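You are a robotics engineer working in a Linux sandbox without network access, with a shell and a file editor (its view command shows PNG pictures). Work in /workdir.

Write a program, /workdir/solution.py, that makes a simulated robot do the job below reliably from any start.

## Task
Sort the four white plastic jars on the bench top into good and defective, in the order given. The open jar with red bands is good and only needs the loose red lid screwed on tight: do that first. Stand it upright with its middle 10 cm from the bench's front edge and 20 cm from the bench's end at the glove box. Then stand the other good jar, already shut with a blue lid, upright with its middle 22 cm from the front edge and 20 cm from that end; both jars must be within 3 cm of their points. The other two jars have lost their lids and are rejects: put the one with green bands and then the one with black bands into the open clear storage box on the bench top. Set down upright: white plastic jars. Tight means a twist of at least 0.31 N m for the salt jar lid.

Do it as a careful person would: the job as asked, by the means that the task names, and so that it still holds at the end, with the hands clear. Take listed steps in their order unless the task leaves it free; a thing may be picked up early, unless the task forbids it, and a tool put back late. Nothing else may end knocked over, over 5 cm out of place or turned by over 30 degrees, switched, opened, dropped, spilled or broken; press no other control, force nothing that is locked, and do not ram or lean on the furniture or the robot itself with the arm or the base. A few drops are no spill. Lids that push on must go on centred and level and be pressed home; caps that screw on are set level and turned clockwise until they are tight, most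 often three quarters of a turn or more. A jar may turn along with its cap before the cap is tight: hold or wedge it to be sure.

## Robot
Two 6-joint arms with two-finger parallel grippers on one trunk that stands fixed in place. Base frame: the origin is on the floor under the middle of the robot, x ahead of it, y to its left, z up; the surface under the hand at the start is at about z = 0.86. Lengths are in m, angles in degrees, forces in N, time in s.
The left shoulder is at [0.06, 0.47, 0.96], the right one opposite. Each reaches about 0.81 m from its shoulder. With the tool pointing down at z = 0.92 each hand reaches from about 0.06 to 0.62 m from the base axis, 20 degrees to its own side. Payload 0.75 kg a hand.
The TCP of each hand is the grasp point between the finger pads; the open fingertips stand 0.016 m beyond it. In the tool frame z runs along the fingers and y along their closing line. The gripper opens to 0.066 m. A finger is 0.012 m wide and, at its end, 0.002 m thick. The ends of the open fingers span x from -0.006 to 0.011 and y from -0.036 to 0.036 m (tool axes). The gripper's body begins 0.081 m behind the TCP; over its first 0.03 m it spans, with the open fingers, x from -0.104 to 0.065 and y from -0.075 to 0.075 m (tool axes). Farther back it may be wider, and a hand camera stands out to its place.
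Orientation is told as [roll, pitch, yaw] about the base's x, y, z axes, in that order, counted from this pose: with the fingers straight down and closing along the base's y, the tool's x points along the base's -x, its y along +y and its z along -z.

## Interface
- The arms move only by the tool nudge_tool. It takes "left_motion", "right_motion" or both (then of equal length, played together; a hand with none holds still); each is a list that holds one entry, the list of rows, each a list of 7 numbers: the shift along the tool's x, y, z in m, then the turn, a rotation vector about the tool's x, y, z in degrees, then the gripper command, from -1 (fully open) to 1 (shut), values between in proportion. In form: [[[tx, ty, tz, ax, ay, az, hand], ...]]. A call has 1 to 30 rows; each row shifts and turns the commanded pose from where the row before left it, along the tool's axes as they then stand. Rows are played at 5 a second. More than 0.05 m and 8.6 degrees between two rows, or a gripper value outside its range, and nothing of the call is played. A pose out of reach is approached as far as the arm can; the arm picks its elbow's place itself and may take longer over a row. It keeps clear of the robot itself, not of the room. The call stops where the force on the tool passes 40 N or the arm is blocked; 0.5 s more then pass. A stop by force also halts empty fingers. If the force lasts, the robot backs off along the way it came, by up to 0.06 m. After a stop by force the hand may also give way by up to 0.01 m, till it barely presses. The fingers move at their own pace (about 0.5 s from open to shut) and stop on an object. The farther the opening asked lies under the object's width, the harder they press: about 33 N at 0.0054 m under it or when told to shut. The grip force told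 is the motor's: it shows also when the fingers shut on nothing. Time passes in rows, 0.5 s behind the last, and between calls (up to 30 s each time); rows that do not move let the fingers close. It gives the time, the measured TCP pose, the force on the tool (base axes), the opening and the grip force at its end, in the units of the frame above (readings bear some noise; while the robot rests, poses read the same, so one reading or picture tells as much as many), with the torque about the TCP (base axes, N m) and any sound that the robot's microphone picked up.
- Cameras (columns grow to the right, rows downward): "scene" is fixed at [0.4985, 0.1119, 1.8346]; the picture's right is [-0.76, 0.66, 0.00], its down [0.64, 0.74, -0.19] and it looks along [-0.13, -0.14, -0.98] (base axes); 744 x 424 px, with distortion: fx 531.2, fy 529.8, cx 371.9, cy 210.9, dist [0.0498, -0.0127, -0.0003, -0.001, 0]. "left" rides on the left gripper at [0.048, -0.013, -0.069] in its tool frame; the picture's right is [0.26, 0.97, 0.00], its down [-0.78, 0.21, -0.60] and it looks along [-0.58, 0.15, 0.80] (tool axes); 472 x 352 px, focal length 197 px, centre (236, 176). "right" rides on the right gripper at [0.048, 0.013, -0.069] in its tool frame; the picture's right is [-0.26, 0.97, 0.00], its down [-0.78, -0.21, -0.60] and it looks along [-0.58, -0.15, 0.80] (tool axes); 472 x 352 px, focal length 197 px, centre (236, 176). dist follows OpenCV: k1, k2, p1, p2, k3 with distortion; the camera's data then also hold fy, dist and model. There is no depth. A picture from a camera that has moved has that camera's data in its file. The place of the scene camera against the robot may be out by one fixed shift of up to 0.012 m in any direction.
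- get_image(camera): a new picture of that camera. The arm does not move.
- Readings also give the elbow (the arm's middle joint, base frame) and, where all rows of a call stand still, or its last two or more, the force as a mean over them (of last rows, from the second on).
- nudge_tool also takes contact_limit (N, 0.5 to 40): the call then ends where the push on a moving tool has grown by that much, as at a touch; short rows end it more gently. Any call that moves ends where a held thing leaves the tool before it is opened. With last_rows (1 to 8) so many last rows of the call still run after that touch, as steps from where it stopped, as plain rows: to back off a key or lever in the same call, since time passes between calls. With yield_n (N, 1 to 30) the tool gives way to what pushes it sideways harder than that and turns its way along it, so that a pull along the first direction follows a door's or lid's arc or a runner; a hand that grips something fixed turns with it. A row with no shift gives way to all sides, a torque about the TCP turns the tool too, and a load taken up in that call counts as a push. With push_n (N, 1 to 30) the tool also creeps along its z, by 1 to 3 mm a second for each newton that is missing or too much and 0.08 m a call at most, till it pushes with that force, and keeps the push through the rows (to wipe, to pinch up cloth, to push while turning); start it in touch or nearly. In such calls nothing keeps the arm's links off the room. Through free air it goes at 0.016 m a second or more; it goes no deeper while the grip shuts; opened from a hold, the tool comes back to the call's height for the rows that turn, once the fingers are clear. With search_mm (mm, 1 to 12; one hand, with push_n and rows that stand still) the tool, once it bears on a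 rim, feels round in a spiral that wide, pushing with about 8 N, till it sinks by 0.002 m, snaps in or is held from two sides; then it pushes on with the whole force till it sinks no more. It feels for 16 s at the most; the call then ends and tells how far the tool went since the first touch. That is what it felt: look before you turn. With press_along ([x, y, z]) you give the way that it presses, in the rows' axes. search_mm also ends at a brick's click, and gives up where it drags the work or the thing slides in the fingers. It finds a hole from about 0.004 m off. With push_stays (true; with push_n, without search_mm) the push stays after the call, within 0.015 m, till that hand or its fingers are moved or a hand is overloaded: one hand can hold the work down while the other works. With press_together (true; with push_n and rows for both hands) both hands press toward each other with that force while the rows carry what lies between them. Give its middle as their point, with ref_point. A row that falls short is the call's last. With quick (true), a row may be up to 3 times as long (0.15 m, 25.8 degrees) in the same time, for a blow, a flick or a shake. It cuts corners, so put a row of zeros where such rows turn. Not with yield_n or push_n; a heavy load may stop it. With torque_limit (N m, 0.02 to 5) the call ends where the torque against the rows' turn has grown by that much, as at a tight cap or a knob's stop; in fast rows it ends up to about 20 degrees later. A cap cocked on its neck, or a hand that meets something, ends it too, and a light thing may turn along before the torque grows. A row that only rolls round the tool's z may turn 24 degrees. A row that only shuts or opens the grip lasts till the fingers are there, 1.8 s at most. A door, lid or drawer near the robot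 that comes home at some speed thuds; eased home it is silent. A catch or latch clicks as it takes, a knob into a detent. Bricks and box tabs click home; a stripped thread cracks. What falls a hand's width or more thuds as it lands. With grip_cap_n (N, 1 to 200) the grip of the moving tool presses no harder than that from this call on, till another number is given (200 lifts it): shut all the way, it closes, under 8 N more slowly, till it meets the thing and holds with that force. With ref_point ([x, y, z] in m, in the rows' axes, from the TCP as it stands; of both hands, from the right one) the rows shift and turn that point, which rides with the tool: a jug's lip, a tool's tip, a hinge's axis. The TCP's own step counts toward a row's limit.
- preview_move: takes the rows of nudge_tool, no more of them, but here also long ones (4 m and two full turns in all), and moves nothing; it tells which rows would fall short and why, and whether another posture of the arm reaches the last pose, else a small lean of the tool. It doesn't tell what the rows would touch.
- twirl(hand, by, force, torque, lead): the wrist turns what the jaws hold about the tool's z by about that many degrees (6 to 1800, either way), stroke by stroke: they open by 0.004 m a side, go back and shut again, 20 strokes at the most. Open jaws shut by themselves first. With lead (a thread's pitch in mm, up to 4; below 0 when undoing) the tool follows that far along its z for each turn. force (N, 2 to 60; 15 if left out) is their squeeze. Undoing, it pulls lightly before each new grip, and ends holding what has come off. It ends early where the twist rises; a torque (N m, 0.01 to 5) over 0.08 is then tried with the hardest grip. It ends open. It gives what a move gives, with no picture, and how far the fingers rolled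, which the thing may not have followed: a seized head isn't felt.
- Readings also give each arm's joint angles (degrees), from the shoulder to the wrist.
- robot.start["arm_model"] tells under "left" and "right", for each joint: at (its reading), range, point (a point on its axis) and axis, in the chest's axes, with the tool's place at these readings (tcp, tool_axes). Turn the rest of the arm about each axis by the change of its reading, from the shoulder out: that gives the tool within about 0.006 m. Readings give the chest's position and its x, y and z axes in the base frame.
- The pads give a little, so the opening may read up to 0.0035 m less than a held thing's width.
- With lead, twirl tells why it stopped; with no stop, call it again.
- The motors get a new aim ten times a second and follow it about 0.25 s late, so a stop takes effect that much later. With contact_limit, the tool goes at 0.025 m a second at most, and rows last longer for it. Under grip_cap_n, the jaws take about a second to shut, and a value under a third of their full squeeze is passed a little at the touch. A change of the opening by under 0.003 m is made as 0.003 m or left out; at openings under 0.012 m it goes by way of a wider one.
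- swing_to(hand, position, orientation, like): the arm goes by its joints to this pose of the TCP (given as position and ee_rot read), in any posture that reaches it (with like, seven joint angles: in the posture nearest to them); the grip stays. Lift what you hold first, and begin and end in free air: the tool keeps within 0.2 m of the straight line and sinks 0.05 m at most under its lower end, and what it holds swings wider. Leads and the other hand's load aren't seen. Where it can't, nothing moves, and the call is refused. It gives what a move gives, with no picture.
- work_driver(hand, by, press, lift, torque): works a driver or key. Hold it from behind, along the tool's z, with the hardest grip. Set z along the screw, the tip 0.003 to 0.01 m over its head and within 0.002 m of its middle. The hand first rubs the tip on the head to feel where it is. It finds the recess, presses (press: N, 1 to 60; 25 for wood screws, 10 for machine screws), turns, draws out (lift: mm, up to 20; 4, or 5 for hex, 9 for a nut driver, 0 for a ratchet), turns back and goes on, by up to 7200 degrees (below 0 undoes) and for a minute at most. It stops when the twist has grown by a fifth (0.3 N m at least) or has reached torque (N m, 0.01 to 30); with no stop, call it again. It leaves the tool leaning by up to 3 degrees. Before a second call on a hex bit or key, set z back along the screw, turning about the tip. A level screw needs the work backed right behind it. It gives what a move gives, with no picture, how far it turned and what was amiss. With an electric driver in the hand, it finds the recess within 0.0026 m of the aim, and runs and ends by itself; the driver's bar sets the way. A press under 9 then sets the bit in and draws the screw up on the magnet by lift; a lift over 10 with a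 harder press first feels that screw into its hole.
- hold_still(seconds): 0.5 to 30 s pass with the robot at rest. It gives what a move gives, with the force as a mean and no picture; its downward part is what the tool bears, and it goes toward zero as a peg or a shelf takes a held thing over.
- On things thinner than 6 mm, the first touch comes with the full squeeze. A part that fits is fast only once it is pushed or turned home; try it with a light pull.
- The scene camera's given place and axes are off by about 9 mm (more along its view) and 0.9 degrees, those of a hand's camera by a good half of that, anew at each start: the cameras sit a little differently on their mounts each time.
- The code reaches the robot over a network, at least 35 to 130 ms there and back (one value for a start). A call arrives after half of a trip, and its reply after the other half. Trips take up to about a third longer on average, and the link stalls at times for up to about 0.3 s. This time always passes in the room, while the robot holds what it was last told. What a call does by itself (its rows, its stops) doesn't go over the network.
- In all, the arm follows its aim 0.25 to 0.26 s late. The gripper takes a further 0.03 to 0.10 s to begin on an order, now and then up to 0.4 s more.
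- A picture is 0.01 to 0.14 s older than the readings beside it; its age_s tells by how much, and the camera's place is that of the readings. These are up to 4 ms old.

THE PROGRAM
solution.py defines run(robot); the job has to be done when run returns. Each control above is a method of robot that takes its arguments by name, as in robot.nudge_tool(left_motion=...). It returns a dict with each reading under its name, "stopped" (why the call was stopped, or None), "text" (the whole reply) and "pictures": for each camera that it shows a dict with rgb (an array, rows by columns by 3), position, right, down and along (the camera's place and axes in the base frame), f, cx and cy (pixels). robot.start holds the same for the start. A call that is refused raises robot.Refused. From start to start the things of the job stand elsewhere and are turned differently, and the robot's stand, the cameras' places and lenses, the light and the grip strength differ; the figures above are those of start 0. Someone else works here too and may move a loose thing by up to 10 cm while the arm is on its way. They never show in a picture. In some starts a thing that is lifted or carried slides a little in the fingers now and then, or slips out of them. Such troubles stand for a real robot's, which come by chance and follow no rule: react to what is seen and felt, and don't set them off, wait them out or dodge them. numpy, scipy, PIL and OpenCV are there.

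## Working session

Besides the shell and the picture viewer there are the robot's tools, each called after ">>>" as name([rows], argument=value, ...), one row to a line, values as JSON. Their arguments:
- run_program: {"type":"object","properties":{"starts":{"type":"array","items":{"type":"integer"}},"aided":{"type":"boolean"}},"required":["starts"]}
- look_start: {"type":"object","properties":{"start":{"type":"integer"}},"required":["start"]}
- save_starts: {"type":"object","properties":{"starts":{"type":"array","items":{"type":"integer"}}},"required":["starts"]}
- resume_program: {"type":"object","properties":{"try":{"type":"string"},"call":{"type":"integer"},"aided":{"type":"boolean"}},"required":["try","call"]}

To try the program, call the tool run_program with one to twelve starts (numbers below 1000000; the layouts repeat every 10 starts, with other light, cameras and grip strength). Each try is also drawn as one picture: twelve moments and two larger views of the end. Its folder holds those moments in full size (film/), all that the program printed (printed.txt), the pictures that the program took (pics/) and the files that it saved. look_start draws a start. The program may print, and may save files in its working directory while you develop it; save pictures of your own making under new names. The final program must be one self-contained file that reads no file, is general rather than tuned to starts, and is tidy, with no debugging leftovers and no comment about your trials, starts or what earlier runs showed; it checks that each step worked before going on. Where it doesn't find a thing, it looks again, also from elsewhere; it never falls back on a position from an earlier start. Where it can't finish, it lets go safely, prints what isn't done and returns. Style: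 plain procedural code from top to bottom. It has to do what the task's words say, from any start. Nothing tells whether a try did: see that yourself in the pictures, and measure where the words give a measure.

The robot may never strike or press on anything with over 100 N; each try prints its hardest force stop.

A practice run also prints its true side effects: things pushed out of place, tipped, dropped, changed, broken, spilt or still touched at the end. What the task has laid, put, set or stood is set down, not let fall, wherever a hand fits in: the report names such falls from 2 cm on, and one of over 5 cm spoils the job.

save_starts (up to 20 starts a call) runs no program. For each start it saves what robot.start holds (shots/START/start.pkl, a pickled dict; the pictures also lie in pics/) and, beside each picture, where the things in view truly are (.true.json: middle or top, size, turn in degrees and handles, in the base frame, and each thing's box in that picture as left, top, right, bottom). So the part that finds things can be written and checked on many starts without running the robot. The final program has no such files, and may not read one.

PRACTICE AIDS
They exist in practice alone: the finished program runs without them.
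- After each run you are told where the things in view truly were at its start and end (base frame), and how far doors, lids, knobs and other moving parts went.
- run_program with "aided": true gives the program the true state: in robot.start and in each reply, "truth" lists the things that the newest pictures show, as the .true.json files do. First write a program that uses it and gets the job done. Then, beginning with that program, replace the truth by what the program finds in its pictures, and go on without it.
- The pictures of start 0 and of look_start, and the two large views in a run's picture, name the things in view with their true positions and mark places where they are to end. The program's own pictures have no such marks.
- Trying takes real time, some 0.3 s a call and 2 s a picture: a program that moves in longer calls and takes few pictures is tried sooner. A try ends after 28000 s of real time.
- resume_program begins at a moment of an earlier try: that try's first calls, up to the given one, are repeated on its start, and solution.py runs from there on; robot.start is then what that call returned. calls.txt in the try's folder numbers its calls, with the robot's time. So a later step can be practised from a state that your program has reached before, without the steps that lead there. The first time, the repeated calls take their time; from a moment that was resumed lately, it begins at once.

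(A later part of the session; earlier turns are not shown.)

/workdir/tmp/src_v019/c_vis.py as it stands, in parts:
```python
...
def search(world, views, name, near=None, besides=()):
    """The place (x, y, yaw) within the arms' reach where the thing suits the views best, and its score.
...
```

View /workdir/tmp/a.png

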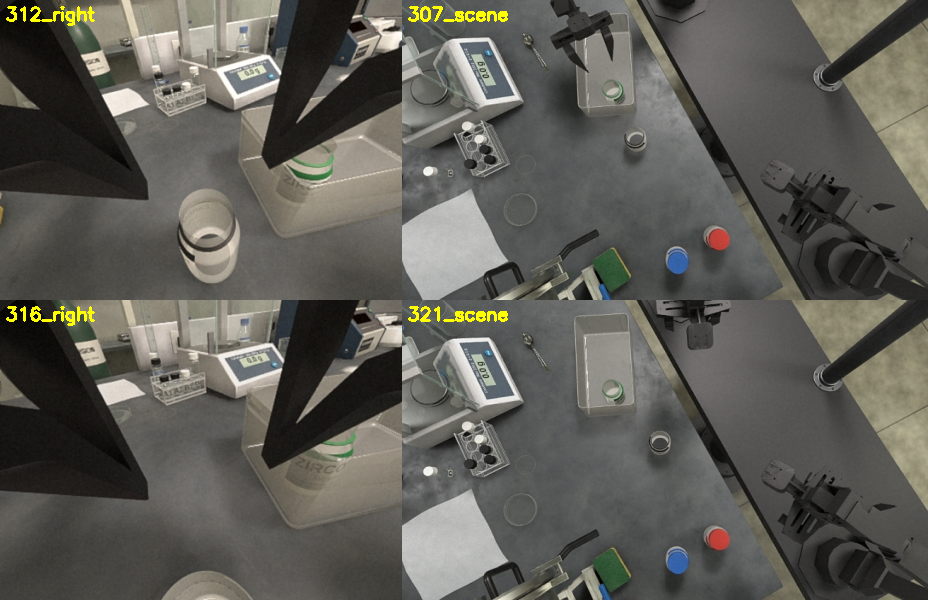

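>>> run_program(starts=[410,411,412,413,414,415,416,417,418,419])

```text
start 410: the program ran to its end; ended at 415 s after 379 calls; force stops 0; side effects: none; picture: runs/021_start410/film.png
truly, at the start (base frame, m): salt jar middle [0.401, 0.108, 0.906], turned 127.0 degrees; front strip of the bench top [0.42, -0.6, 0.86], turned -90.0 degrees; alumina jar middle [0.581, 0.082, 0.906], turned -171.0 degrees; zirconia jar middle [0.599, -0.058, 0.906], turned -111.0 degrees; top storage box middle [0.454, -0.302, 0.911], turned 176.0 degrees; carbon black jar middle [0.427, -0.072, 0.906], turned 33.0 degrees; salt jar lid middle [0.375, 0.01, 0.868], turned -90.0 degrees; alumina jar lid middle [0.581, 0.082, 0.948], turned -171.0 degrees; airlock door clamp middle [0.693, 0.095, 1.1], turned to -0.0 degrees (shut 0.0, open 90.0); argon refill valve middle [0.683, 0.247, 1.025], turned to -0.0 degrees (shut 0.0, open 90.0); sponge middle [0.645, 0.19, 0.876]
truly, at the end (base frame, m): salt jar middle [0.383, 0.245, 0.906], turned 128.0 degrees; front strip of the bench top [0.42, -0.6, 0.86], turned -90.0 degrees; alumina jar middle [0.504, 0.244, 0.906], turned -122.0 degrees; zirconia jar middle [0.457, -0.255, 0.91], turned 180.0 degrees; top storage box middle [0.454, -0.302, 0.911], turned 176.0 degrees; carbon black jar middle [0.451, -0.345, 0.91], turned 23.0 degrees; salt jar lid middle [0.383, 0.245, 0.949], turned 11.0 degrees; alumina jar lid middle [0.504, 0.244, 0.948], turned -122.0 degrees
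truly, parts that move: airlock door clamp turns from 0 (shut) to 90 (open) degrees: -0 at the start, -0 to -0 on the way, -0 at the end; argon refill valve turns from 0 (shut) to 90 (open) degrees: -0 at the start, -0 to -0 on the way, -0 at the end; box lamp button slides from 0 (shut) to 2 (open) mm: -0 at the start, -0 to -0 on the way, -0 at the end; vacuum valve turns from 0 (shut) to 90 (open) degrees: -0 at the start, -0 to -0 on the way, -0 at the end; vacuum pump button slides from 0 (shut) to 2 (open) mm: -0 at the start, -0 to -0 on the way, -0 at the end; airlock door turns from 0 (shut) to 100 (open) degrees: 0 at the start, 0 to 0 on the way, 0 at the end; balance tare button slides from 0 (shut) to 2 (open) mm: -0 at the start, -0 to -0 on the way, -0 at the end; balance left door slides from 0 (shut) to 150 (open) mm: 0 at the start, 0 to 0 on the way, 0 at the end
Done.

start 411: the program ran to its end; ended at 359 s after 347 calls; force stops 0; side effects: none; picture: runs/021_start411/film.png
truly, at the start (base frame, m): salt jar middle [0.316, 0.092, 0.906], turned -176.0 degrees; front strip of the bench top [0.37, -0.5, 0.86], turned -90.0 degrees; alumina jar middle [0.515, 0.073, 0.906], turned -114.0 degrees; zirconia jar middle [0.513, -0.062, 0.906], turned -71.0 degrees; top storage box middle [0.342, -0.296, 0.911], turned 24.0 degrees; carbon black jar middle [0.355, -0.083, 0.906], turned -105.0 degrees; alumina jar lid middle [0.515, 0.073, 0.948], turned -114.0 degrees; salt jar lid middle [0.29, 0.0, 0.868], turned -90.0 degrees; airlock door clamp middle [0.643, 0.195, 1.1], turned to -0.0 degrees (shut 0.0, open 90.0); sponge middle [0.56, 0.18, 0.876]; teaspoon middle [0.54, -0.37, 0.867], turned -86.0 degrees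; argon refill valve middle [0.633, 0.347, 1.025], turned to -0.0 degrees (shut 0.0, open 90.0); marker pen middle [0.55, 0.34, 0.869], turned -82.0 degrees; balance tare button middle [0.652, -0.4, 0.917], slid to -0.0 (shut 0.0, open 0.002)
truly, at the end (base frame, m): salt jar middle [0.326, 0.342, 0.906], turned -176.0 degrees; front strip of the bench top [0.37, -0.5, 0.86], turned -90.0 degrees; alumina jar middle [0.447, 0.344, 0.906], turned -114.0 degrees; zirconia jar middle [0.335, -0.251, 0.91], turned -69.0 degrees; top storage box middle [0.342, -0.296, 0.911], turned 24.0 degrees; carbon black jar middle [0.36, -0.337, 0.91], turned -95.0 degrees; salt jar lid middle [0.326, 0.342, 0.949], turned 10.0 degrees; alumina jar lid middle [0.447, 0.344, 0.948], turned -114.0 degrees
truly, parts that move: airlock door clamp turns from 0 (shut) to 90 (open) degrees: -0 at the start, -0 to -0 on the way, -0 at the end; argon refill valve turns from 0 (shut) to 90 (open) degrees: -0 at the start, -0 to -0 on the way, -0 at the end; balance tare button slides from 0 (shut) to 2 (open) mm: -0 at the start, -0 to -0 on the way, -0 at the end; vacuum valve turns from 0 (shut) to 90 (open) degrees: -0 at the start, -0 to -0 on the way, -0 at the end; box lamp button slides from 0 (shut) to 2 (open) mm: -0 at the start, -0 to -0 on the way, -0 at the end; vacuum pump button slides from 0 (shut) to 2 (open) mm: -0 at the start, -0 to -0 on the way, -0 at the end; airlock door turns from 0 (shut) to 100 (open) degrees: 0 at the start, 0 to 0 on the way, 0 at the end
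Done.

start 412: the program ran to its end; ended at 399 s after 385 calls; force stops 0; side effects: none; picture: runs/021_start412/film.png
truly, at the start (base frame, m): salt jar middle [0.38, 0.015, 0.906], turned -90.0 degrees; front strip of the bench top [0.42, -0.6, 0.86], turned -90.0 degrees; alumina jar middle [0.552, -0.022, 0.906], turned 55.0 degrees; zirconia jar middle [0.538, -0.147, 0.906], turned -94.0 degrees; top storage box middle [0.412, -0.4, 0.911], turned 9.0 degrees; carbon black jar middle [0.396, -0.16, 0.906], turned 7.0 degrees; salt jar lid middle [0.34, -0.065, 0.868], turned -90.0 degrees; alumina jar lid middle [0.552, -0.022, 0.948], turned 55.0 degrees; airlock door clamp middle [0.693, 0.095, 1.1], turned to -0.0 degrees (shut 0.0, open 90.0); sponge middle [0.61, 0.115, 0.876]
truly, at the end (base frame, m): salt jar middle [0.38, 0.247, 0.906], turned -92.0 degrees; front strip of the bench top [0.42, -0.6, 0.86], turned -90.0 degrees; alumina jar middle [0.5, 0.248, 0.906], turned 145.0 degrees; zirconia jar middle [0.423, -0.355, 0.91], turned -93.0 degrees; top storage box middle [0.412, -0.4, 0.911], turned 9.0 degrees; carbon black jar middle [0.403, -0.447, 0.91], turned 6.0 degrees; salt jar lid middle [0.38, 0.247, 0.949], turned 70.0 degrees; alumina jar lid middle [0.5, 0.248, 0.948], turned 145.0 degrees
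truly, parts that move: airlock door clamp turns from 0 (shut) to 90 (open) degrees: -0 at the start, -0 to -0 on the way, -0 at the end; argon refill valve turns from 0 (shut) to 90 (open) degrees: -0 at the start, -0 to -0 on the way, -0 at the end; box lamp button slides from 0 (shut) to 2 (open) mm: -0 at the start, -0 to -0 on the way, -0 at the end; vacuum valve turns from 0 (shut) to 90 (open) degrees: -0 at the start, -0 to -0 on the way, -0 at the end; vacuum pump button slides from 0 (shut) to 2 (open) mm: -0 at the start, -0 to -0 on the way, -0 at the end; airlock door turns from 0 (shut) to 100 (open) degrees: 0 at the start, 0 to 0 on the way, 0 at the end; balance left door slides from 0 (shut) to 150 (open) mm: 0 at the start, 0 to 0 on the way, 0 at the end; balance tare button slides from 0 (shut) to 2 (open) mm: -0 at the start, -0 to -0 on the way, -0 at the end
Trouble: the jar with black bands has been moved.
Done.

start 413: the program ran to its end; ended at 704 s after 631 calls; force stops 0; side effects: none; picture: runs/021_start413/film.png
truly, at the start (base frame, m): salt jar middle [0.385, 0.126, 0.906], turned 118.0 degrees; front strip of the bench top [0.42, -0.55, 0.86], turned -90.0 degrees; alumina jar middle [0.541, 0.096, 0.906], turned -33.0 degrees; zirconia jar middle [0.537, -0.053, 0.906], turned -177.0 degrees; top storage box middle [0.396, -0.299, 0.911], turned 109.0 degrees; carbon black jar middle [0.382, -0.084, 0.906], turned -131.0 degrees; salt jar lid middle [0.34, 0.027, 0.868], turned -90.0 degrees; alumina jar lid middle [0.541, 0.096, 0.948], turned -33.0 degrees; airlock door clamp middle [0.693, 0.145, 1.1], turned to -0.0 degrees (shut 0.0, open 90.0); sponge middle [0.61, 0.207, 0.876]; argon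 refill valve middle [0.683, 0.297, 1.025], turned to -0.0 degrees (shut 0.0, open 90.0); marker pen middle [0.6, 0.367, 0.869], turned -82.0 degrees
truly, at the end (base frame, m): salt jar middle [0.378, 0.298, 0.906], turned 124.0 degrees; front strip of the bench top [0.42, -0.55, 0.86], turned -90.0 degrees; alumina jar middle [0.5, 0.299, 0.906], turned -33.0 degrees; zirconia jar middle [0.65, -0.078, 0.89], turned -71.0 degrees; top storage box middle [0.396, -0.299, 0.911], turned 109.0 degrees; carbon black jar middle [0.382, -0.084, 0.906], turned -131.0 degrees; salt jar lid middle [0.378, 0.298, 0.949], turned -34.0 degrees; alumina jar lid middle [0.5, 0.299, 0.948], turned -33.0 degrees
truly, parts that move: airlock door clamp turns from 0 (shut) to 90 (open) degrees: -0 at the start, -0 to -0 on the way, -0 at the end; argon refill valve turns from 0 (shut) to 90 (open) degrees: -0 at the start, -0 to -0 on the way, -0 at the end; box lamp button slides from 0 (shut) to 2 (open) mm: -0 at the start, -0 to -0 on the way, -0 at the end; vacuum valve turns from 0 (shut) to 90 (open) degrees: -0 at the start, -0 to -0 on the way, -0 at the end; vacuum pump button slides from 0 (shut) to 2 (open) mm: -0 at the start, -0 to -0 on the way, -0 at the end; airlock door turns from 0 (shut) to 100 (open) degrees: 0 at the start, 0 to 0 on the way, 0 at the end
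The jar with red bands has slipped out of the fingers.
Lost sight of the jar with red bands.
The jar with green bands has slipped out of the fingers.
Lost sight of the jar with green bands.
Lost sight of the jar with green bands.
Lost sight of the jar with green bands.
Lost sight of the jar with green bands.
Lost sight of the jar with green bands.
Not done: putting the jar with green bands into the box; putting the jar with black bands into the box.

start 414: the program ran to its end; ended at 402 s after 357 calls; force stops 0; side effects: none; picture: runs/021_start414/film.png
truly, at the start (base frame, m): salt jar middle [0.348, 0.051, 0.906], turned -4.0 degrees; front strip of the bench top [0.37, -0.6, 0.86], turned -90.0 degrees; alumina jar middle [0.513, 0.028, 0.906], turned -12.0 degrees; zirconia jar middle [0.498, -0.108, 0.906], turned -78.0 degrees; top storage box middle [0.333, -0.363, 0.911], turned -144.0 degrees; carbon black jar middle [0.35, -0.146, 0.906], turned -90.0 degrees; salt jar lid middle [0.29, -0.046, 0.868], turned -90.0 degrees; alumina jar lid middle [0.513, 0.028, 0.948], turned -12.0 degrees; airlock door clamp middle [0.643, 0.095, 1.1], turned to -0.0 degrees (shut 0.0, open 90.0); sponge middle [0.56, 0.134, 0.876]; argon refill valve middle [0.633, 0.247, 1.025], turned to -0.0 degrees (shut 0.0, open 90.0); marker pen middle [0.55, 0.294, 0.869], turned -82.0 degrees
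truly, at the end (base frame, m): salt jar middle [0.33, 0.247, 0.906], turned -9.0 degrees; front strip of the bench top [0.37, -0.6, 0.86], turned -90.0 degrees; alumina jar middle [0.449, 0.249, 0.906], turned 38.0 degrees; zirconia jar middle [0.373, -0.393, 0.91], turned -78.0 degrees; top storage box middle [0.333, -0.363, 0.911], turned -144.0 degrees; carbon black jar middle [0.309, -0.326, 0.91], turned -100.0 degrees; salt jar lid middle [0.33, 0.247, 0.949], turned 4.0 degrees; alumina jar lid middle [0.449, 0.249, 0.948], turned 38.0 degrees
truly, parts that move: airlock door clamp turns from 0 (shut) to 90 (open) degrees: -0 at the start, -0 to -0 on the way, -0 at the end; argon refill valve turns from 0 (shut) to 90 (open) degrees: -0 at the start, -0 to -0 on the way, -0 at the end; box lamp button slides from 0 (shut) to 2 (open) mm: -0 at the start, -0 to -0 on the way, -0 at the end; vacuum valve turns from 0 (shut) to 90 (open) degrees: -0 at the start, -0 to -0 on the way, -0 at the end; vacuum pump button slides from 0 (shut) to 2 (open) mm: -0 at the start, -0 to -0 on the way, -0 at the end; airlock door turns from 0 (shut) to 100 (open) degrees: 0 at the start, 0 to 0 on the way, 0 at the end; balance left door slides from 0 (shut) to 150 (open) mm: 0 at the start, 0 to 0 on the way, 0 at the end; balance tare button slides from 0 (shut) to 2 (open) mm: -0 at the start, -0 to -0 on the way, -0 at the end
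Done.

start 415: the program ran to its end; ended at 330 s after 313 calls; force stops 0; side effects: none; picture: runs/021_start415/film.png
truly, at the start (base frame, m): salt jar middle [0.395, 0.095, 0.906], turned 139.0 degrees; front strip of the bench top [0.37, -0.6, 0.86], turned -90.0 degrees; alumina jar middle [0.575, 0.072, 0.906], turned -127.0 degrees; zirconia jar middle [0.576, -0.071, 0.906], turned -153.0 degrees; top storage box middle [0.377, -0.314, 0.911], turned -24.0 degrees; carbon black jar middle [0.399, -0.092, 0.906], turned 127.0 degrees; salt jar lid middle [0.348, 0.01, 0.868], turned -90.0 degrees; alumina jar lid middle [0.575, 0.072, 0.948], turned -127.0 degrees; airlock door clamp middle [0.643, 0.095, 1.1], turned to -0.0 degrees (shut 0.0, open 90.0); argon refill valve middle [0.633, 0.247, 1.025], turned to -0.0 degrees (shut 0.0, open 90.0)
truly, at the end (base frame, m): salt jar middle [0.332, 0.247, 0.906], turned 139.0 degrees; front strip of the bench top [0.37, -0.6, 0.86], turned -90.0 degrees; alumina jar middle [0.45, 0.25, 0.906], turned -67.0 degrees; zirconia jar middle [0.358, -0.355, 0.91], turned 169.0 degrees; top storage box middle [0.377, -0.314, 0.911], turned -24.0 degrees; carbon black jar middle [0.395, -0.273, 0.91], turned 107.0 degrees; salt jar lid middle [0.332, 0.247, 0.949], turned 10.0 degrees; alumina jar lid middle [0.45, 0.25, 0.948], turned -67.0 degrees
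truly, parts that move: airlock door clamp turns from 0 (shut) to 90 (open) degrees: -0 at the start, -0 to -0 on the way, -0 at the end; argon refill valve turns from 0 (shut) to 90 (open) degrees: -0 at the start, -0 to -0 on the way, -0 at the end; box lamp button slides from 0 (shut) to 2 (open) mm: -0 at the start, -0 to -0 on the way, -0 at the end; vacuum valve turns from 0 (shut) to 90 (open) degrees: -0 at the start, -0 to -0 on the way, -0 at the end; vacuum pump button slides from 0 (shut) to 2 (open) mm: -0 at the start, -0 to -0 on the way, -0 at the end; airlock door turns from 0 (shut) to 100 (open) degrees: 0 at the start, 0 to 0 on the way, 0 at the end; balance tare button slides from 0 (shut) to 2 (open) mm: -0 at the start, -0 to -0 on the way, -0 at the end; balance left door slides from 0 (shut) to 150 (open) mm: 0 at the start, 0 to 0 on the way, 0 at the end
Done.

start 416: the program ran to its end; ended at 484 s after 481 calls; force stops 0; side effects: none; picture: runs/021_start416/film.png
truly, at the start (base frame, m): salt jar middle [0.465, -0.029, 0.906], turned 161.0 degrees; front strip of the bench top [0.52, -0.6, 0.86], turned -90.0 degrees; alumina jar middle [0.654, -0.064, 0.906], turned 149.0 degrees; zirconia jar middle [0.683, -0.2, 0.906], turned -48.0 degrees; top storage box middle [0.501, -0.414, 0.911], turned -53.0 degrees; carbon black jar middle [0.49, -0.224, 0.906], turned -174.0 degrees; salt jar lid middle [0.44, -0.117, 0.868], turned -90.0 degrees; near right rubber glove sleeve middle [0.274, 0.879, 1.167], turned to 0.0 degrees (shut 0.0, open 10.0); alumina jar lid middle [0.654, -0.064, 0.948], turned 149.0 degrees
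truly, at the end (base frame, m): salt jar middle [0.477, 0.248, 0.906], turned 161.0 degrees; front strip of the bench top [0.52, -0.6, 0.86], turned -90.0 degrees; alumina jar middle [0.597, 0.248, 0.906], turned 159.0 degrees; zirconia jar middle [0.554, -0.357, 0.91], turned -9.0 degrees; top storage box middle [0.501, -0.414, 0.911], turned -53.0 degrees; carbon black jar middle [0.475, -0.453, 0.91], turned 177.0 degrees; salt jar lid middle [0.477, 0.248, 0.949], turned 18.0 degrees
truly, parts that move: near right rubber glove sleeve turns from 0 (shut) to 10 (open) degrees: 0 at the start, 0 to 0 on the way, 0 at the end; airlock door clamp turns from 0 (shut) to 90 (open) degrees: -0 at the start, -0 to -0 on the way, -0 at the end; argon refill valve turns from 0 (shut) to 90 (open) degrees: -0 at the start, -0 to -0 on the way, -0 at the end; box lamp button slides from 0 (shut) to 2 (open) mm: -0 at the start, -0 to -0 on the way, -0 at the end; vacuum valve turns from 0 (shut) to 90 (open) degrees: -0 at the start, -0 to -0 on the way, -0 at the end; vacuum pump button slides from 0 (shut) to 2 (open) mm: -0 at the start, -0 to -0 on the way, -0 at the end; airlock door turns from 0 (shut) to 100 (open) degrees: 0 at the start, 0 to 0 on the way, 0 at the end; balance tare button slides from 0 (shut) to 2 (open) mm: -0 at the start, -0 to -0 on the way, -0 at the end
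Done.

start 417: the program ran to its end; ended at 396 s after 351 calls; force stops 0; side effects: none; picture: runs/021_start417/film.png
truly, at the start (base frame, m): salt jar middle [0.431, 0.19, 0.906], turned 25.0 degrees; front strip of the bench top [0.37, -0.5, 0.86], turned -90.0 degrees; alumina jar middle [0.609, 0.154, 0.906], turned -14.0 degrees; zirconia jar middle [0.584, 0.044, 0.906], turned -127.0 degrees; top storage box middle [0.428, -0.154, 0.911], turned 80.0 degrees; carbon black jar middle [0.441, 0.022, 0.906], turned 106.0 degrees; salt jar lid middle [0.385, 0.11, 0.868], turned -90.0 degrees; airlock door clamp middle [0.643, 0.195, 1.1], turned to -0.0 degrees (shut 0.0, open 90.0); argon refill valve middle [0.633, 0.347, 1.025], turned to -0.0 degrees (shut 0.0, open 90.0); alumina jar lid middle [0.609, 0.154, 0.948], turned -14.0 degrees; teaspoon middle [0.54, -0.37, 0.867], turned -86.0 degrees; vacuum valve middle [0.633, 0.482, 1.025], turned to -0.0 degrees (shut 0.0, open 90.0); box lamp button middle [0.657, 0.347, 0.925], slid to -0.0 (shut 0.0, open 0.002); balance tare button middle [0.652, -0.4, 0.917], slid to -0.0 (shut 0.0, open 0.002); sponge middle [0.655, 0.29, 0.877]
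truly, at the end (base frame, m): salt jar middle [0.333, 0.349, 0.906], turned 25.0 degrees; front strip of the bench top [0.37, -0.5, 0.86], turned -90.0 degrees; alumina jar middle [0.453, 0.348, 0.906], turned 66.0 degrees; zirconia jar middle [0.475, -0.146, 0.91], turned -115.0 degrees; top storage box middle [0.428, -0.154, 0.911], turned 80.0 degrees; carbon black jar middle [0.384, -0.145, 0.91], turned 125.0 degrees; salt jar lid middle [0.333, 0.349, 0.949], turned 9.0 degrees; alumina jar lid middle [0.453, 0.348, 0.948], turned 66.0 degrees
truly, parts that move: airlock door clamp turns from 0 (shut) to 90 (open) degrees: -0 at the start, -0 to -0 on the way, -0 at the end; argon refill valve turns from 0 (shut) to 90 (open) degrees: -0 at the start, -0 to -0 on the way, -0 at the end; vacuum valve turns from 0 (shut) to 90 (open) degrees: -0 at the start, -0 to -0 on the way, -0 at the end; box lamp button slides from 0 (shut) to 2 (open) mm: -0 at the start, -0 to -0 on the way, -0 at the end; balance tare button slides from 0 (shut) to 2 (open) mm: -0 at the start, -0 to -0 on the way, -0 at the end; vacuum pump button slides from 0 (shut) to 2 (open) mm: -0 at the start, -0 to -0 on the way, -0 at the end; airlock door turns from 0 (shut) to 100 (open) degrees: 0 at the start, 0 to 0 on the way, 0 at the end; balance left door slides from 0 (shut) to 150 (open) mm: 0 at the start, 0 to 0 on the way, 0 at the end
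Done.

start 418: the program ran to its end; ended at 297 s after 275 calls; force stops 0; side effects: salt jar/cap tipped; picture: runs/021_start418/film.png
truly, at the start (base frame, m): salt jar middle [0.42, 0.195, 0.906], turned 80.0 degrees; front strip of the bench top [0.37, -0.5, 0.86], turned -90.0 degrees; alumina jar middle [0.592, 0.177, 0.906], turned 118.0 degrees; zirconia jar middle [0.625, 0.019, 0.906], turned -156.0 degrees; top storage box middle [0.355, -0.239, 0.911], turned -3.0 degrees; carbon black jar middle [0.443, 0.008, 0.906], turned -99.0 degrees; argon refill valve middle [0.633, 0.347, 1.025], turned to -0.0 degrees (shut 0.0, open 90.0); airlock door clamp middle [0.643, 0.195, 1.1], turned to -0.0 degrees (shut 0.0, open 90.0); salt jar lid middle [0.376, 0.11, 0.868], turned -90.0 degrees; alumina jar lid middle [0.592, 0.177, 0.948], turned 118.0 degrees; vacuum valve middle [0.633, 0.482, 1.025], turned to -0.0 degrees (shut 0.0, open 90.0); teaspoon middle [0.54, -0.37, 0.867], turned -86.0 degrees; box lamp button middle [0.657, 0.347, 0.925], slid to -0.0 (shut 0.0, open 0.002); sponge middle [0.646, 0.29, 0.877]; balance tare button middle [0.652, -0.4, 0.917], slid to -0.0 (shut 0.0, open 0.002); vacuum pump button middle [0.657, 0.48, 0.925], slid to -0.0 (shut 0.0, open 0.002)
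truly, at the end (base frame, m): salt jar middle [0.42, 0.195, 0.906], turned 79.0 degrees; front strip of the bench top [0.37, -0.5, 0.86], turned -90.0 degrees; alumina jar middle [0.592, 0.177, 0.906], turned 118.0 degrees; zirconia jar middle [0.625, 0.019, 0.906], turned -156.0 degrees; top storage box middle [0.355, -0.239, 0.911], turned -3.0 degrees; carbon black jar middle [0.443, 0.008, 0.906], turned -99.0 degrees; salt jar lid middle [0.412, 0.208, 0.952], turned -75.0 degrees; alumina jar lid middle [0.592, 0.177, 0.948], turned 118.0 degrees
truly, parts that move: argon refill valve turns from 0 (shut) to 90 (open) degrees: -0 at the start, -0 to -0 on the way, -0 at the end; airlock door clamp turns from 0 (shut) to 90 (open) degrees: -0 at the start, -0 to -0 on the way, -0 at the end; vacuum valve turns from 0 (shut) to 90 (open) degrees: -0 at the start, -0 to -0 on the way, -0 at the end; box lamp button slides from 0 (shut) to 2 (open) mm: -0 at the start, -0 to -0 on the way, -0 at the end; balance tare button slides from 0 (shut) to 2 (open) mm: -0 at the start, -0 to -0 on the way, -0 at the end; vacuum pump button slides from 0 (shut) to 2 (open) mm: -0 at the start, -0 to -0 on the way, -0 at the end
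Lost sight of the jar with red bands.
Lost sight of the jar with red bands.
Lost sight of the jar with red bands.
Lost sight of the jar with red bands.
Lost sight of the jar with red bands.
Not done: screwing the red lid on tight; standing the jar with red bands on its point; standing the jar with the blue lid on its point; putting the jar with green bands into the box; putting the jar with black bands into the box.

start 419: the program ran to its end; ended at 367 s after 318 calls; force stops 0; side effects: none; picture: runs/021_start419/film.png
truly, at the start (base frame, m): salt jar middle [0.344, 0.125, 0.906], turned 82.0 degrees; front strip of the bench top [0.37, -0.5, 0.86], turned -90.0 degrees; alumina jar middle [0.522, 0.091, 0.906], turned -101.0 degrees; zirconia jar middle [0.519, -0.036, 0.906], turned 43.0 degrees; top storage box middle [0.367, -0.199, 0.911], turned -80.0 degrees; carbon black jar middle [0.35, -0.029, 0.906], turned -8.0 degrees; salt jar lid middle [0.29, 0.044, 0.868], turned -90.0 degrees; alumina jar lid middle [0.522, 0.091, 0.948], turned -101.0 degrees; airlock door clamp middle [0.643, 0.195, 1.1], turned to -0.0 degrees (shut 0.0, open 90.0); sponge middle [0.56, 0.224, 0.876]; teaspoon middle [0.54, -0.37, 0.867], turned -86.0 degrees; argon refill valve middle [0.633, 0.347, 1.025], turned to -0.0 degrees (shut 0.0, open 90.0); marker pen middle [0.55, 0.384, 0.869], turned -82.0 degrees; balance tare button middle [0.652, -0.4, 0.917], slid to -0.0 (shut 0.0, open 0.002)
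truly, at the end (base frame, m): salt jar middle [0.331, 0.35, 0.906], turned 79.0 degrees; front strip of the bench top [0.37, -0.5, 0.86], turned -90.0 degrees; alumina jar middle [0.45, 0.35, 0.906], turned -82.0 degrees; zirconia jar middle [0.409, -0.176, 0.91], turned 83.0 degrees; top storage box middle [0.367, -0.199, 0.911], turned -80.0 degrees; carbon black jar middle [0.324, -0.208, 0.91], turned 1.0 degrees; salt jar lid middle [0.331, 0.35, 0.949], turned 17.0 degrees; alumina jar lid middle [0.45, 0.35, 0.948], turned -82.0 degrees
truly, parts that move: airlock door clamp turns from 0 (shut) to 90 (open) degrees: -0 at the start, -0 to -0 on the way, -0 at the end; argon refill valve turns from 0 (shut) to 90 (open) degrees: -0 at the start, -0 to -0 on the way, -0 at the end; balance tare button slides from 0 (shut) to 2 (open) mm: -0 at the start, -0 to -0 on the way, -0 at the end; box lamp button slides from 0 (shut) to 2 (open) mm: -0 at the start, -0 to -0 on the way, -0 at the end; vacuum valve turns from 0 (shut) to 90 (open) degrees: -0 at the start, -0 to -0 on the way, -0 at the end; vacuum pump button slides from 0 (shut) to 2 (open) mm: -0 at the start, -0 to -0 on the way, -0 at the end; airlock door turns from 0 (shut) to 100 (open) degrees: 0 at the start, 0 to 0 on the way, 0 at the end; balance left door slides from 0 (shut) to 150 (open) mm: 0 at the start, 0 to 0 on the way, 0 at the end
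Trouble: the jar with black bands has been moved.
Done.
```

```bash
cd /workdir; ls runs/021_start418/pics | grep png | sed -n '14,36p' | tr '\n' ' '; echo; awk '{printf "%s:%s:%s ",$1,$2,substr($4,1,1)}' runs/021_start418/calls.txt | cut -d' ' -f48-125; ls runs/021_start413/pics | grep png | sed -n '52,85p' | tr '\n' ' '
```

```text
052_left.png 060_scene.png 061_scene.png 062_left.png 068_scene.png 069_scene.png 070_left.png 082_left.png 084_scene.png 088_scene.png 092_left.png 096_left.png 099_left.png 103_left.png 110_right.png 113_right.png 118_right.png 123_right.png 130_right.png 131_scene.png 140_right.png 141_scene.png 149_scene.png 
48:55.2:n 49:56.0:n 50:57.0:h 51:57.1:g 52:57.2:g 53:57.4:g 54:61.0:n 55:61.7:n 56:62.5:n 57:63.5:h 58:63.6:g 59:63.7:g 60:64.0:g 61:65.4:n 62:66.4:n 63:67.2:n 64:67.9:n 65:68.7:n 66:69.5:n 67:70.2:n 68:71.6:n 69:73.4:n 70:74.4:h 71:74.5:g 72:74.9:g 73:76.1:s 74:77.2:s 75:78.3:h 76:78.3:g 77:80.0:s 78:81.3:s 79:82.4:h 80:82.4:g 81:83.7:s 82:84.8:h 83:84.8:g 84:86.4:s 85:87.5:h 86:87.5:g 87:89.3:s 88:90.4:h 89:90.4:g 90:91.9:s 91:93.2:s 92:94.4:s 93:95.5:s 94:96.6:h 95:96.6:g 96:98.3:s 97:99.3:h 98:99.4:g 99:100.9:s 100:102.3:s 101:103.3:h 102:103.4:g 103:104.9:s 104:106.2:s 105:107.3:h 106:107.3:g 107:108.8:s 108:114.3:s 109:115.9:s 110:117.5:s 111:118.6:h 112:118.6:g 113:119.0:g 114:120.6:n 115:121.5:n 116:122.5:n 117:123.5:n 118:124.5:n 119:125.2:n 120:126.3:h 121:126.3:g 122:126.7:g 123:128.1:n 124:129.7:n 125:131.3:s
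305_left.png 308_left.png 314_left.png 322_scene.png 323_scene.png 324_left.png 329_scene.png 330_scene.png 331_left.png 336_left.png 344_left.png 351_right.png 355_right.png 367_scene.png 371_left.png 374_left.png 378_left.png 382_left.png 386_left.png 392_right.png 395_right.png 398_right.png 402_right.png 406_scene.png 410_left.png 413_left.png 416_left.png 419_left.png 423_left.png 426_left.png 433_right.png 436_right.png 439_right.png 442_right.png 
```

```bash
cd /workdir && cat > pm.py <<'E'
import cv2,numpy as np,sys
# pm.py RUNDIR name name ... (program's own pictures)
d='/workdir/runs/'+sys.argv[1]+'/pics/'
def g(n):
    i=cv2.imread(d+n+'.png'); i=i[:,88:656] if 'scene' in n else i[::-1,::-1]; i=cv2.resize(i,(472,352),interpolation=cv2.INTER_AREA); cv2.putText(i,n,(5,20),0,.6,(0,255,255),2); return i
ims=[g(n) for n in sys.argv[2:]]; k=3 if len(ims)!=4 else 2; ims+=[ims[0]*0]*(-len(ims)%k)
cv2.imwrite('/workdir/tmp/a.png',np.vstack([np.hstack(ims[i:i+k]) for i in range(0,len(ims),k)]))
E
python3 pm.py 021_start418 052_left 062_left 070_left 082_left 084_scene 130_right; ls runs/021_start418/pics | grep png | sed -n '1,14p' | tr '\n' ' '
```

```text
000_left.png 000_right.png 000_scene.png 006_scene.png 010_left.png 014_left.png 018_left.png 021_left.png 028_right.png 032_right.png 036_right.png 041_right.png 047_left.png 052_left.png 
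```

View /workdir/tmp/a.png

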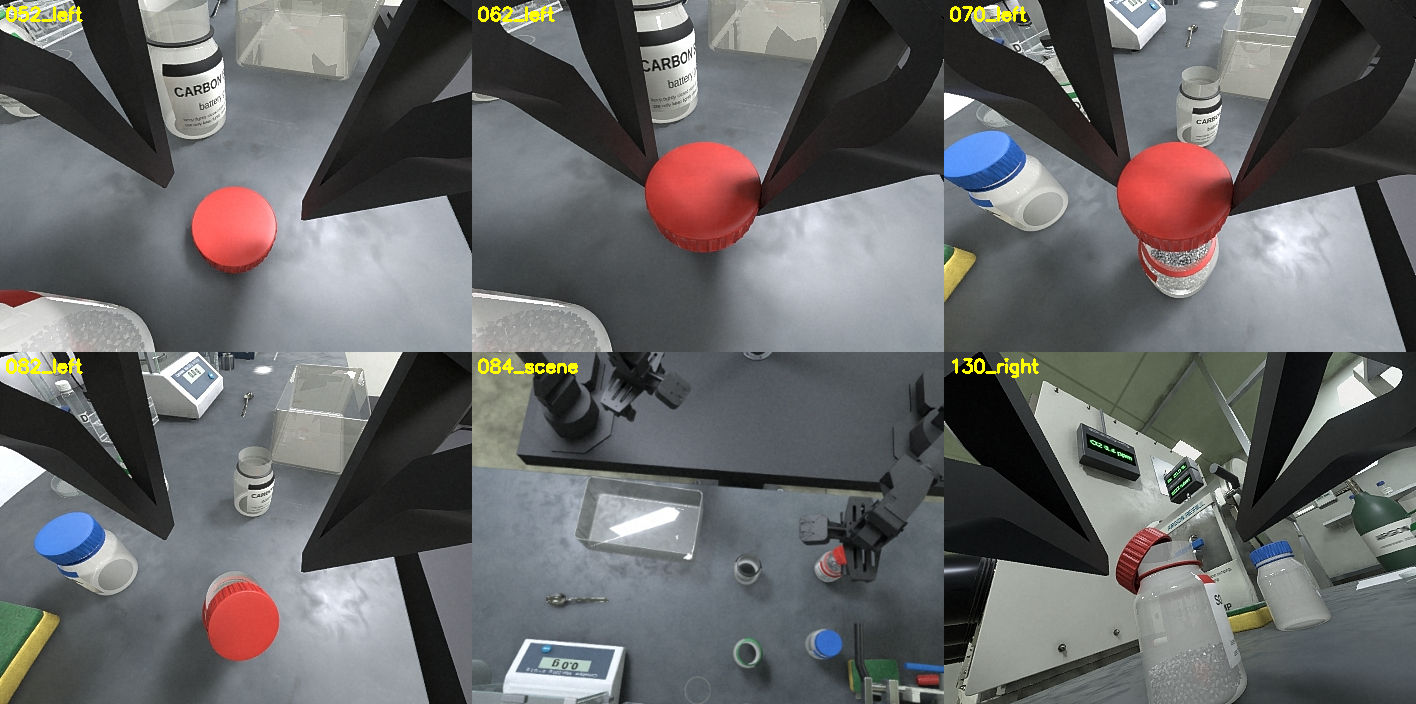

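```bash
cd /workdir; python3 pm.py 021_start413 351_right 355_right 367_scene 392_right 398_right 402_right; awk '{printf "%s:%s:%s ",$1,$2,substr($4,1,1)}' runs/021_start413/calls.txt | cut -d' ' -f316-340; ls runs/021_start413/film; grep -c . runs/021_start413/calls.txt
```

```text
316:357.8:h 317:357.9:g 318:359.2:n 319:360.0:n 320:361.2:h 321:361.3:g 322:362.9:n 323:363.9:n 324:364.7:n 325:366.1:n 326:367.1:n 327:368.0:n 328:369.6:n 329:371.2:n 330:372.5:s 331:373.7:s 332:374.8:h 333:374.9:g 334:376.6:s 335:377.8:s 336:378.9:h 337:379.0:g 338:380.6:s 339:381.7:h 340:381.8:g
00_0s.png
01_49s.png
02_74s.png
03_122s.png
04_200s.png
05_282s.png
06_338s.png
07_397s.png
08_457s.png
09_540s.png
10_623s.png
11_704s.png
631
```

View /workdir/tmp/a.png

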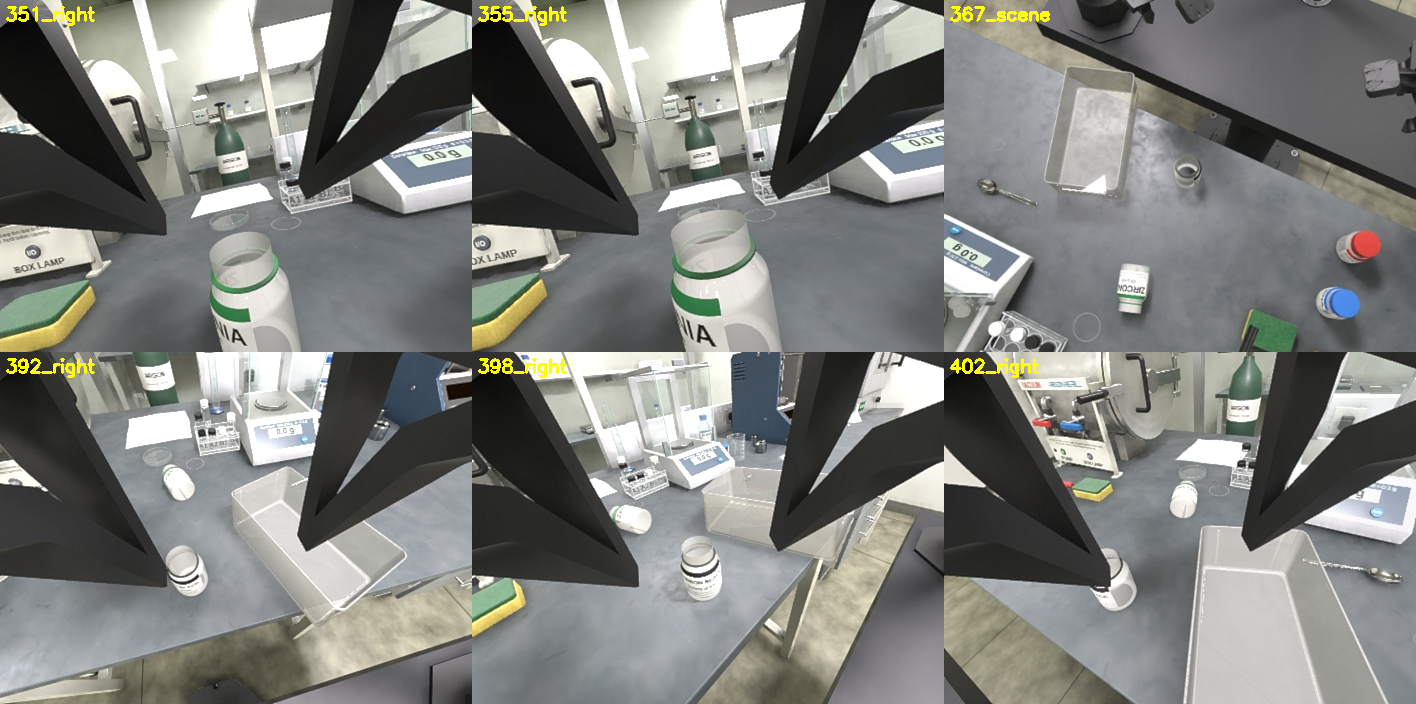

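```bash
cd /workdir
grep -l "slipped" runs/*/printed.txt | tr '\n' ' '; echo; python3 - <<'E'
import glob,re
for f in sorted(glob.glob('/workdir/runs/*/dbg.txt')):
    if 'slipped' not in open(f.replace('dbg','printed')).read(): continue
    L=open(f).read().split('\n')
    for i,l in enumerate(L):
        m=re.match(r"!! (pick_up|put_down) Lost\('(\w+)'\)",l)
        o=re.findall(r' o (\S+) g',l)
        if m and o and min(map(float,o))<36:
            n=m.group(2); j=max(k for k in range(i) if L[k].startswith('> pick_up'))
            w0=[x for x in L[j:i] if 'wanted '+n in x][-1]; w1=[x for x in L[i:] if 'wanted '+n in x][:1]
            g=lambda x:re.search(r'\[(.*?)\]',x).group(1)
            print(f.split('/')[3],m.group(1),L[j][10:],'|',re.search(r'\) ([\d.]+s)',l).group(1),re.search(r' [lr] \[(.*?)\]',l).group(1),'o',o,'| from',g(w0),'to',g(w1[0]) if w1 else None)
E
```

```text
runs/015_start112/printed.txt runs/015_start115/printed.txt runs/016_start121/printed.txt runs/018_start142/printed.txt runs/020_start303/printed.txt runs/021_start413/printed.txt 
015_start112 put_down 219.0s ('salt', 'left', 15, 1, -50) | 244.2s  378.4  151.9  973.5 o ['0.0'] | from  379.0   94.6  860.0 to  389.5  118.1  860.0
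015_start115 put_down 181.1s ('salt', 'left', 15, 1, -40) | 201.9s  376.8  151.9  975.6 o ['0.0'] | from  401.3   94.6  860.0 to  391.5  121.6  860.0
016_start121 pick_up 316.4s ('black', 'right', 0, 1, -60) | 334.6s 361.6 -83.0 975.8 o ['33.2'] | from 359.1 -80.9 860.0 to 357.8 -79.2 860.0
018_start142 pick_up 45.6s ('salt', 'right', 30, 1, 60) | 71.3s  381.4   19.1  974.7 o ['0.0'] | from  381.1   17.5  860.0 to  380.1   19.7  860.0
018_start142 pick_up 471.5s ('black', 'right', 0, 1, 30) | 485.5s  400.8 -154.9  977.8 o ['0.0'] | from  397.8 -156.7  860.0 to  399.5 -156.7  860.0
```

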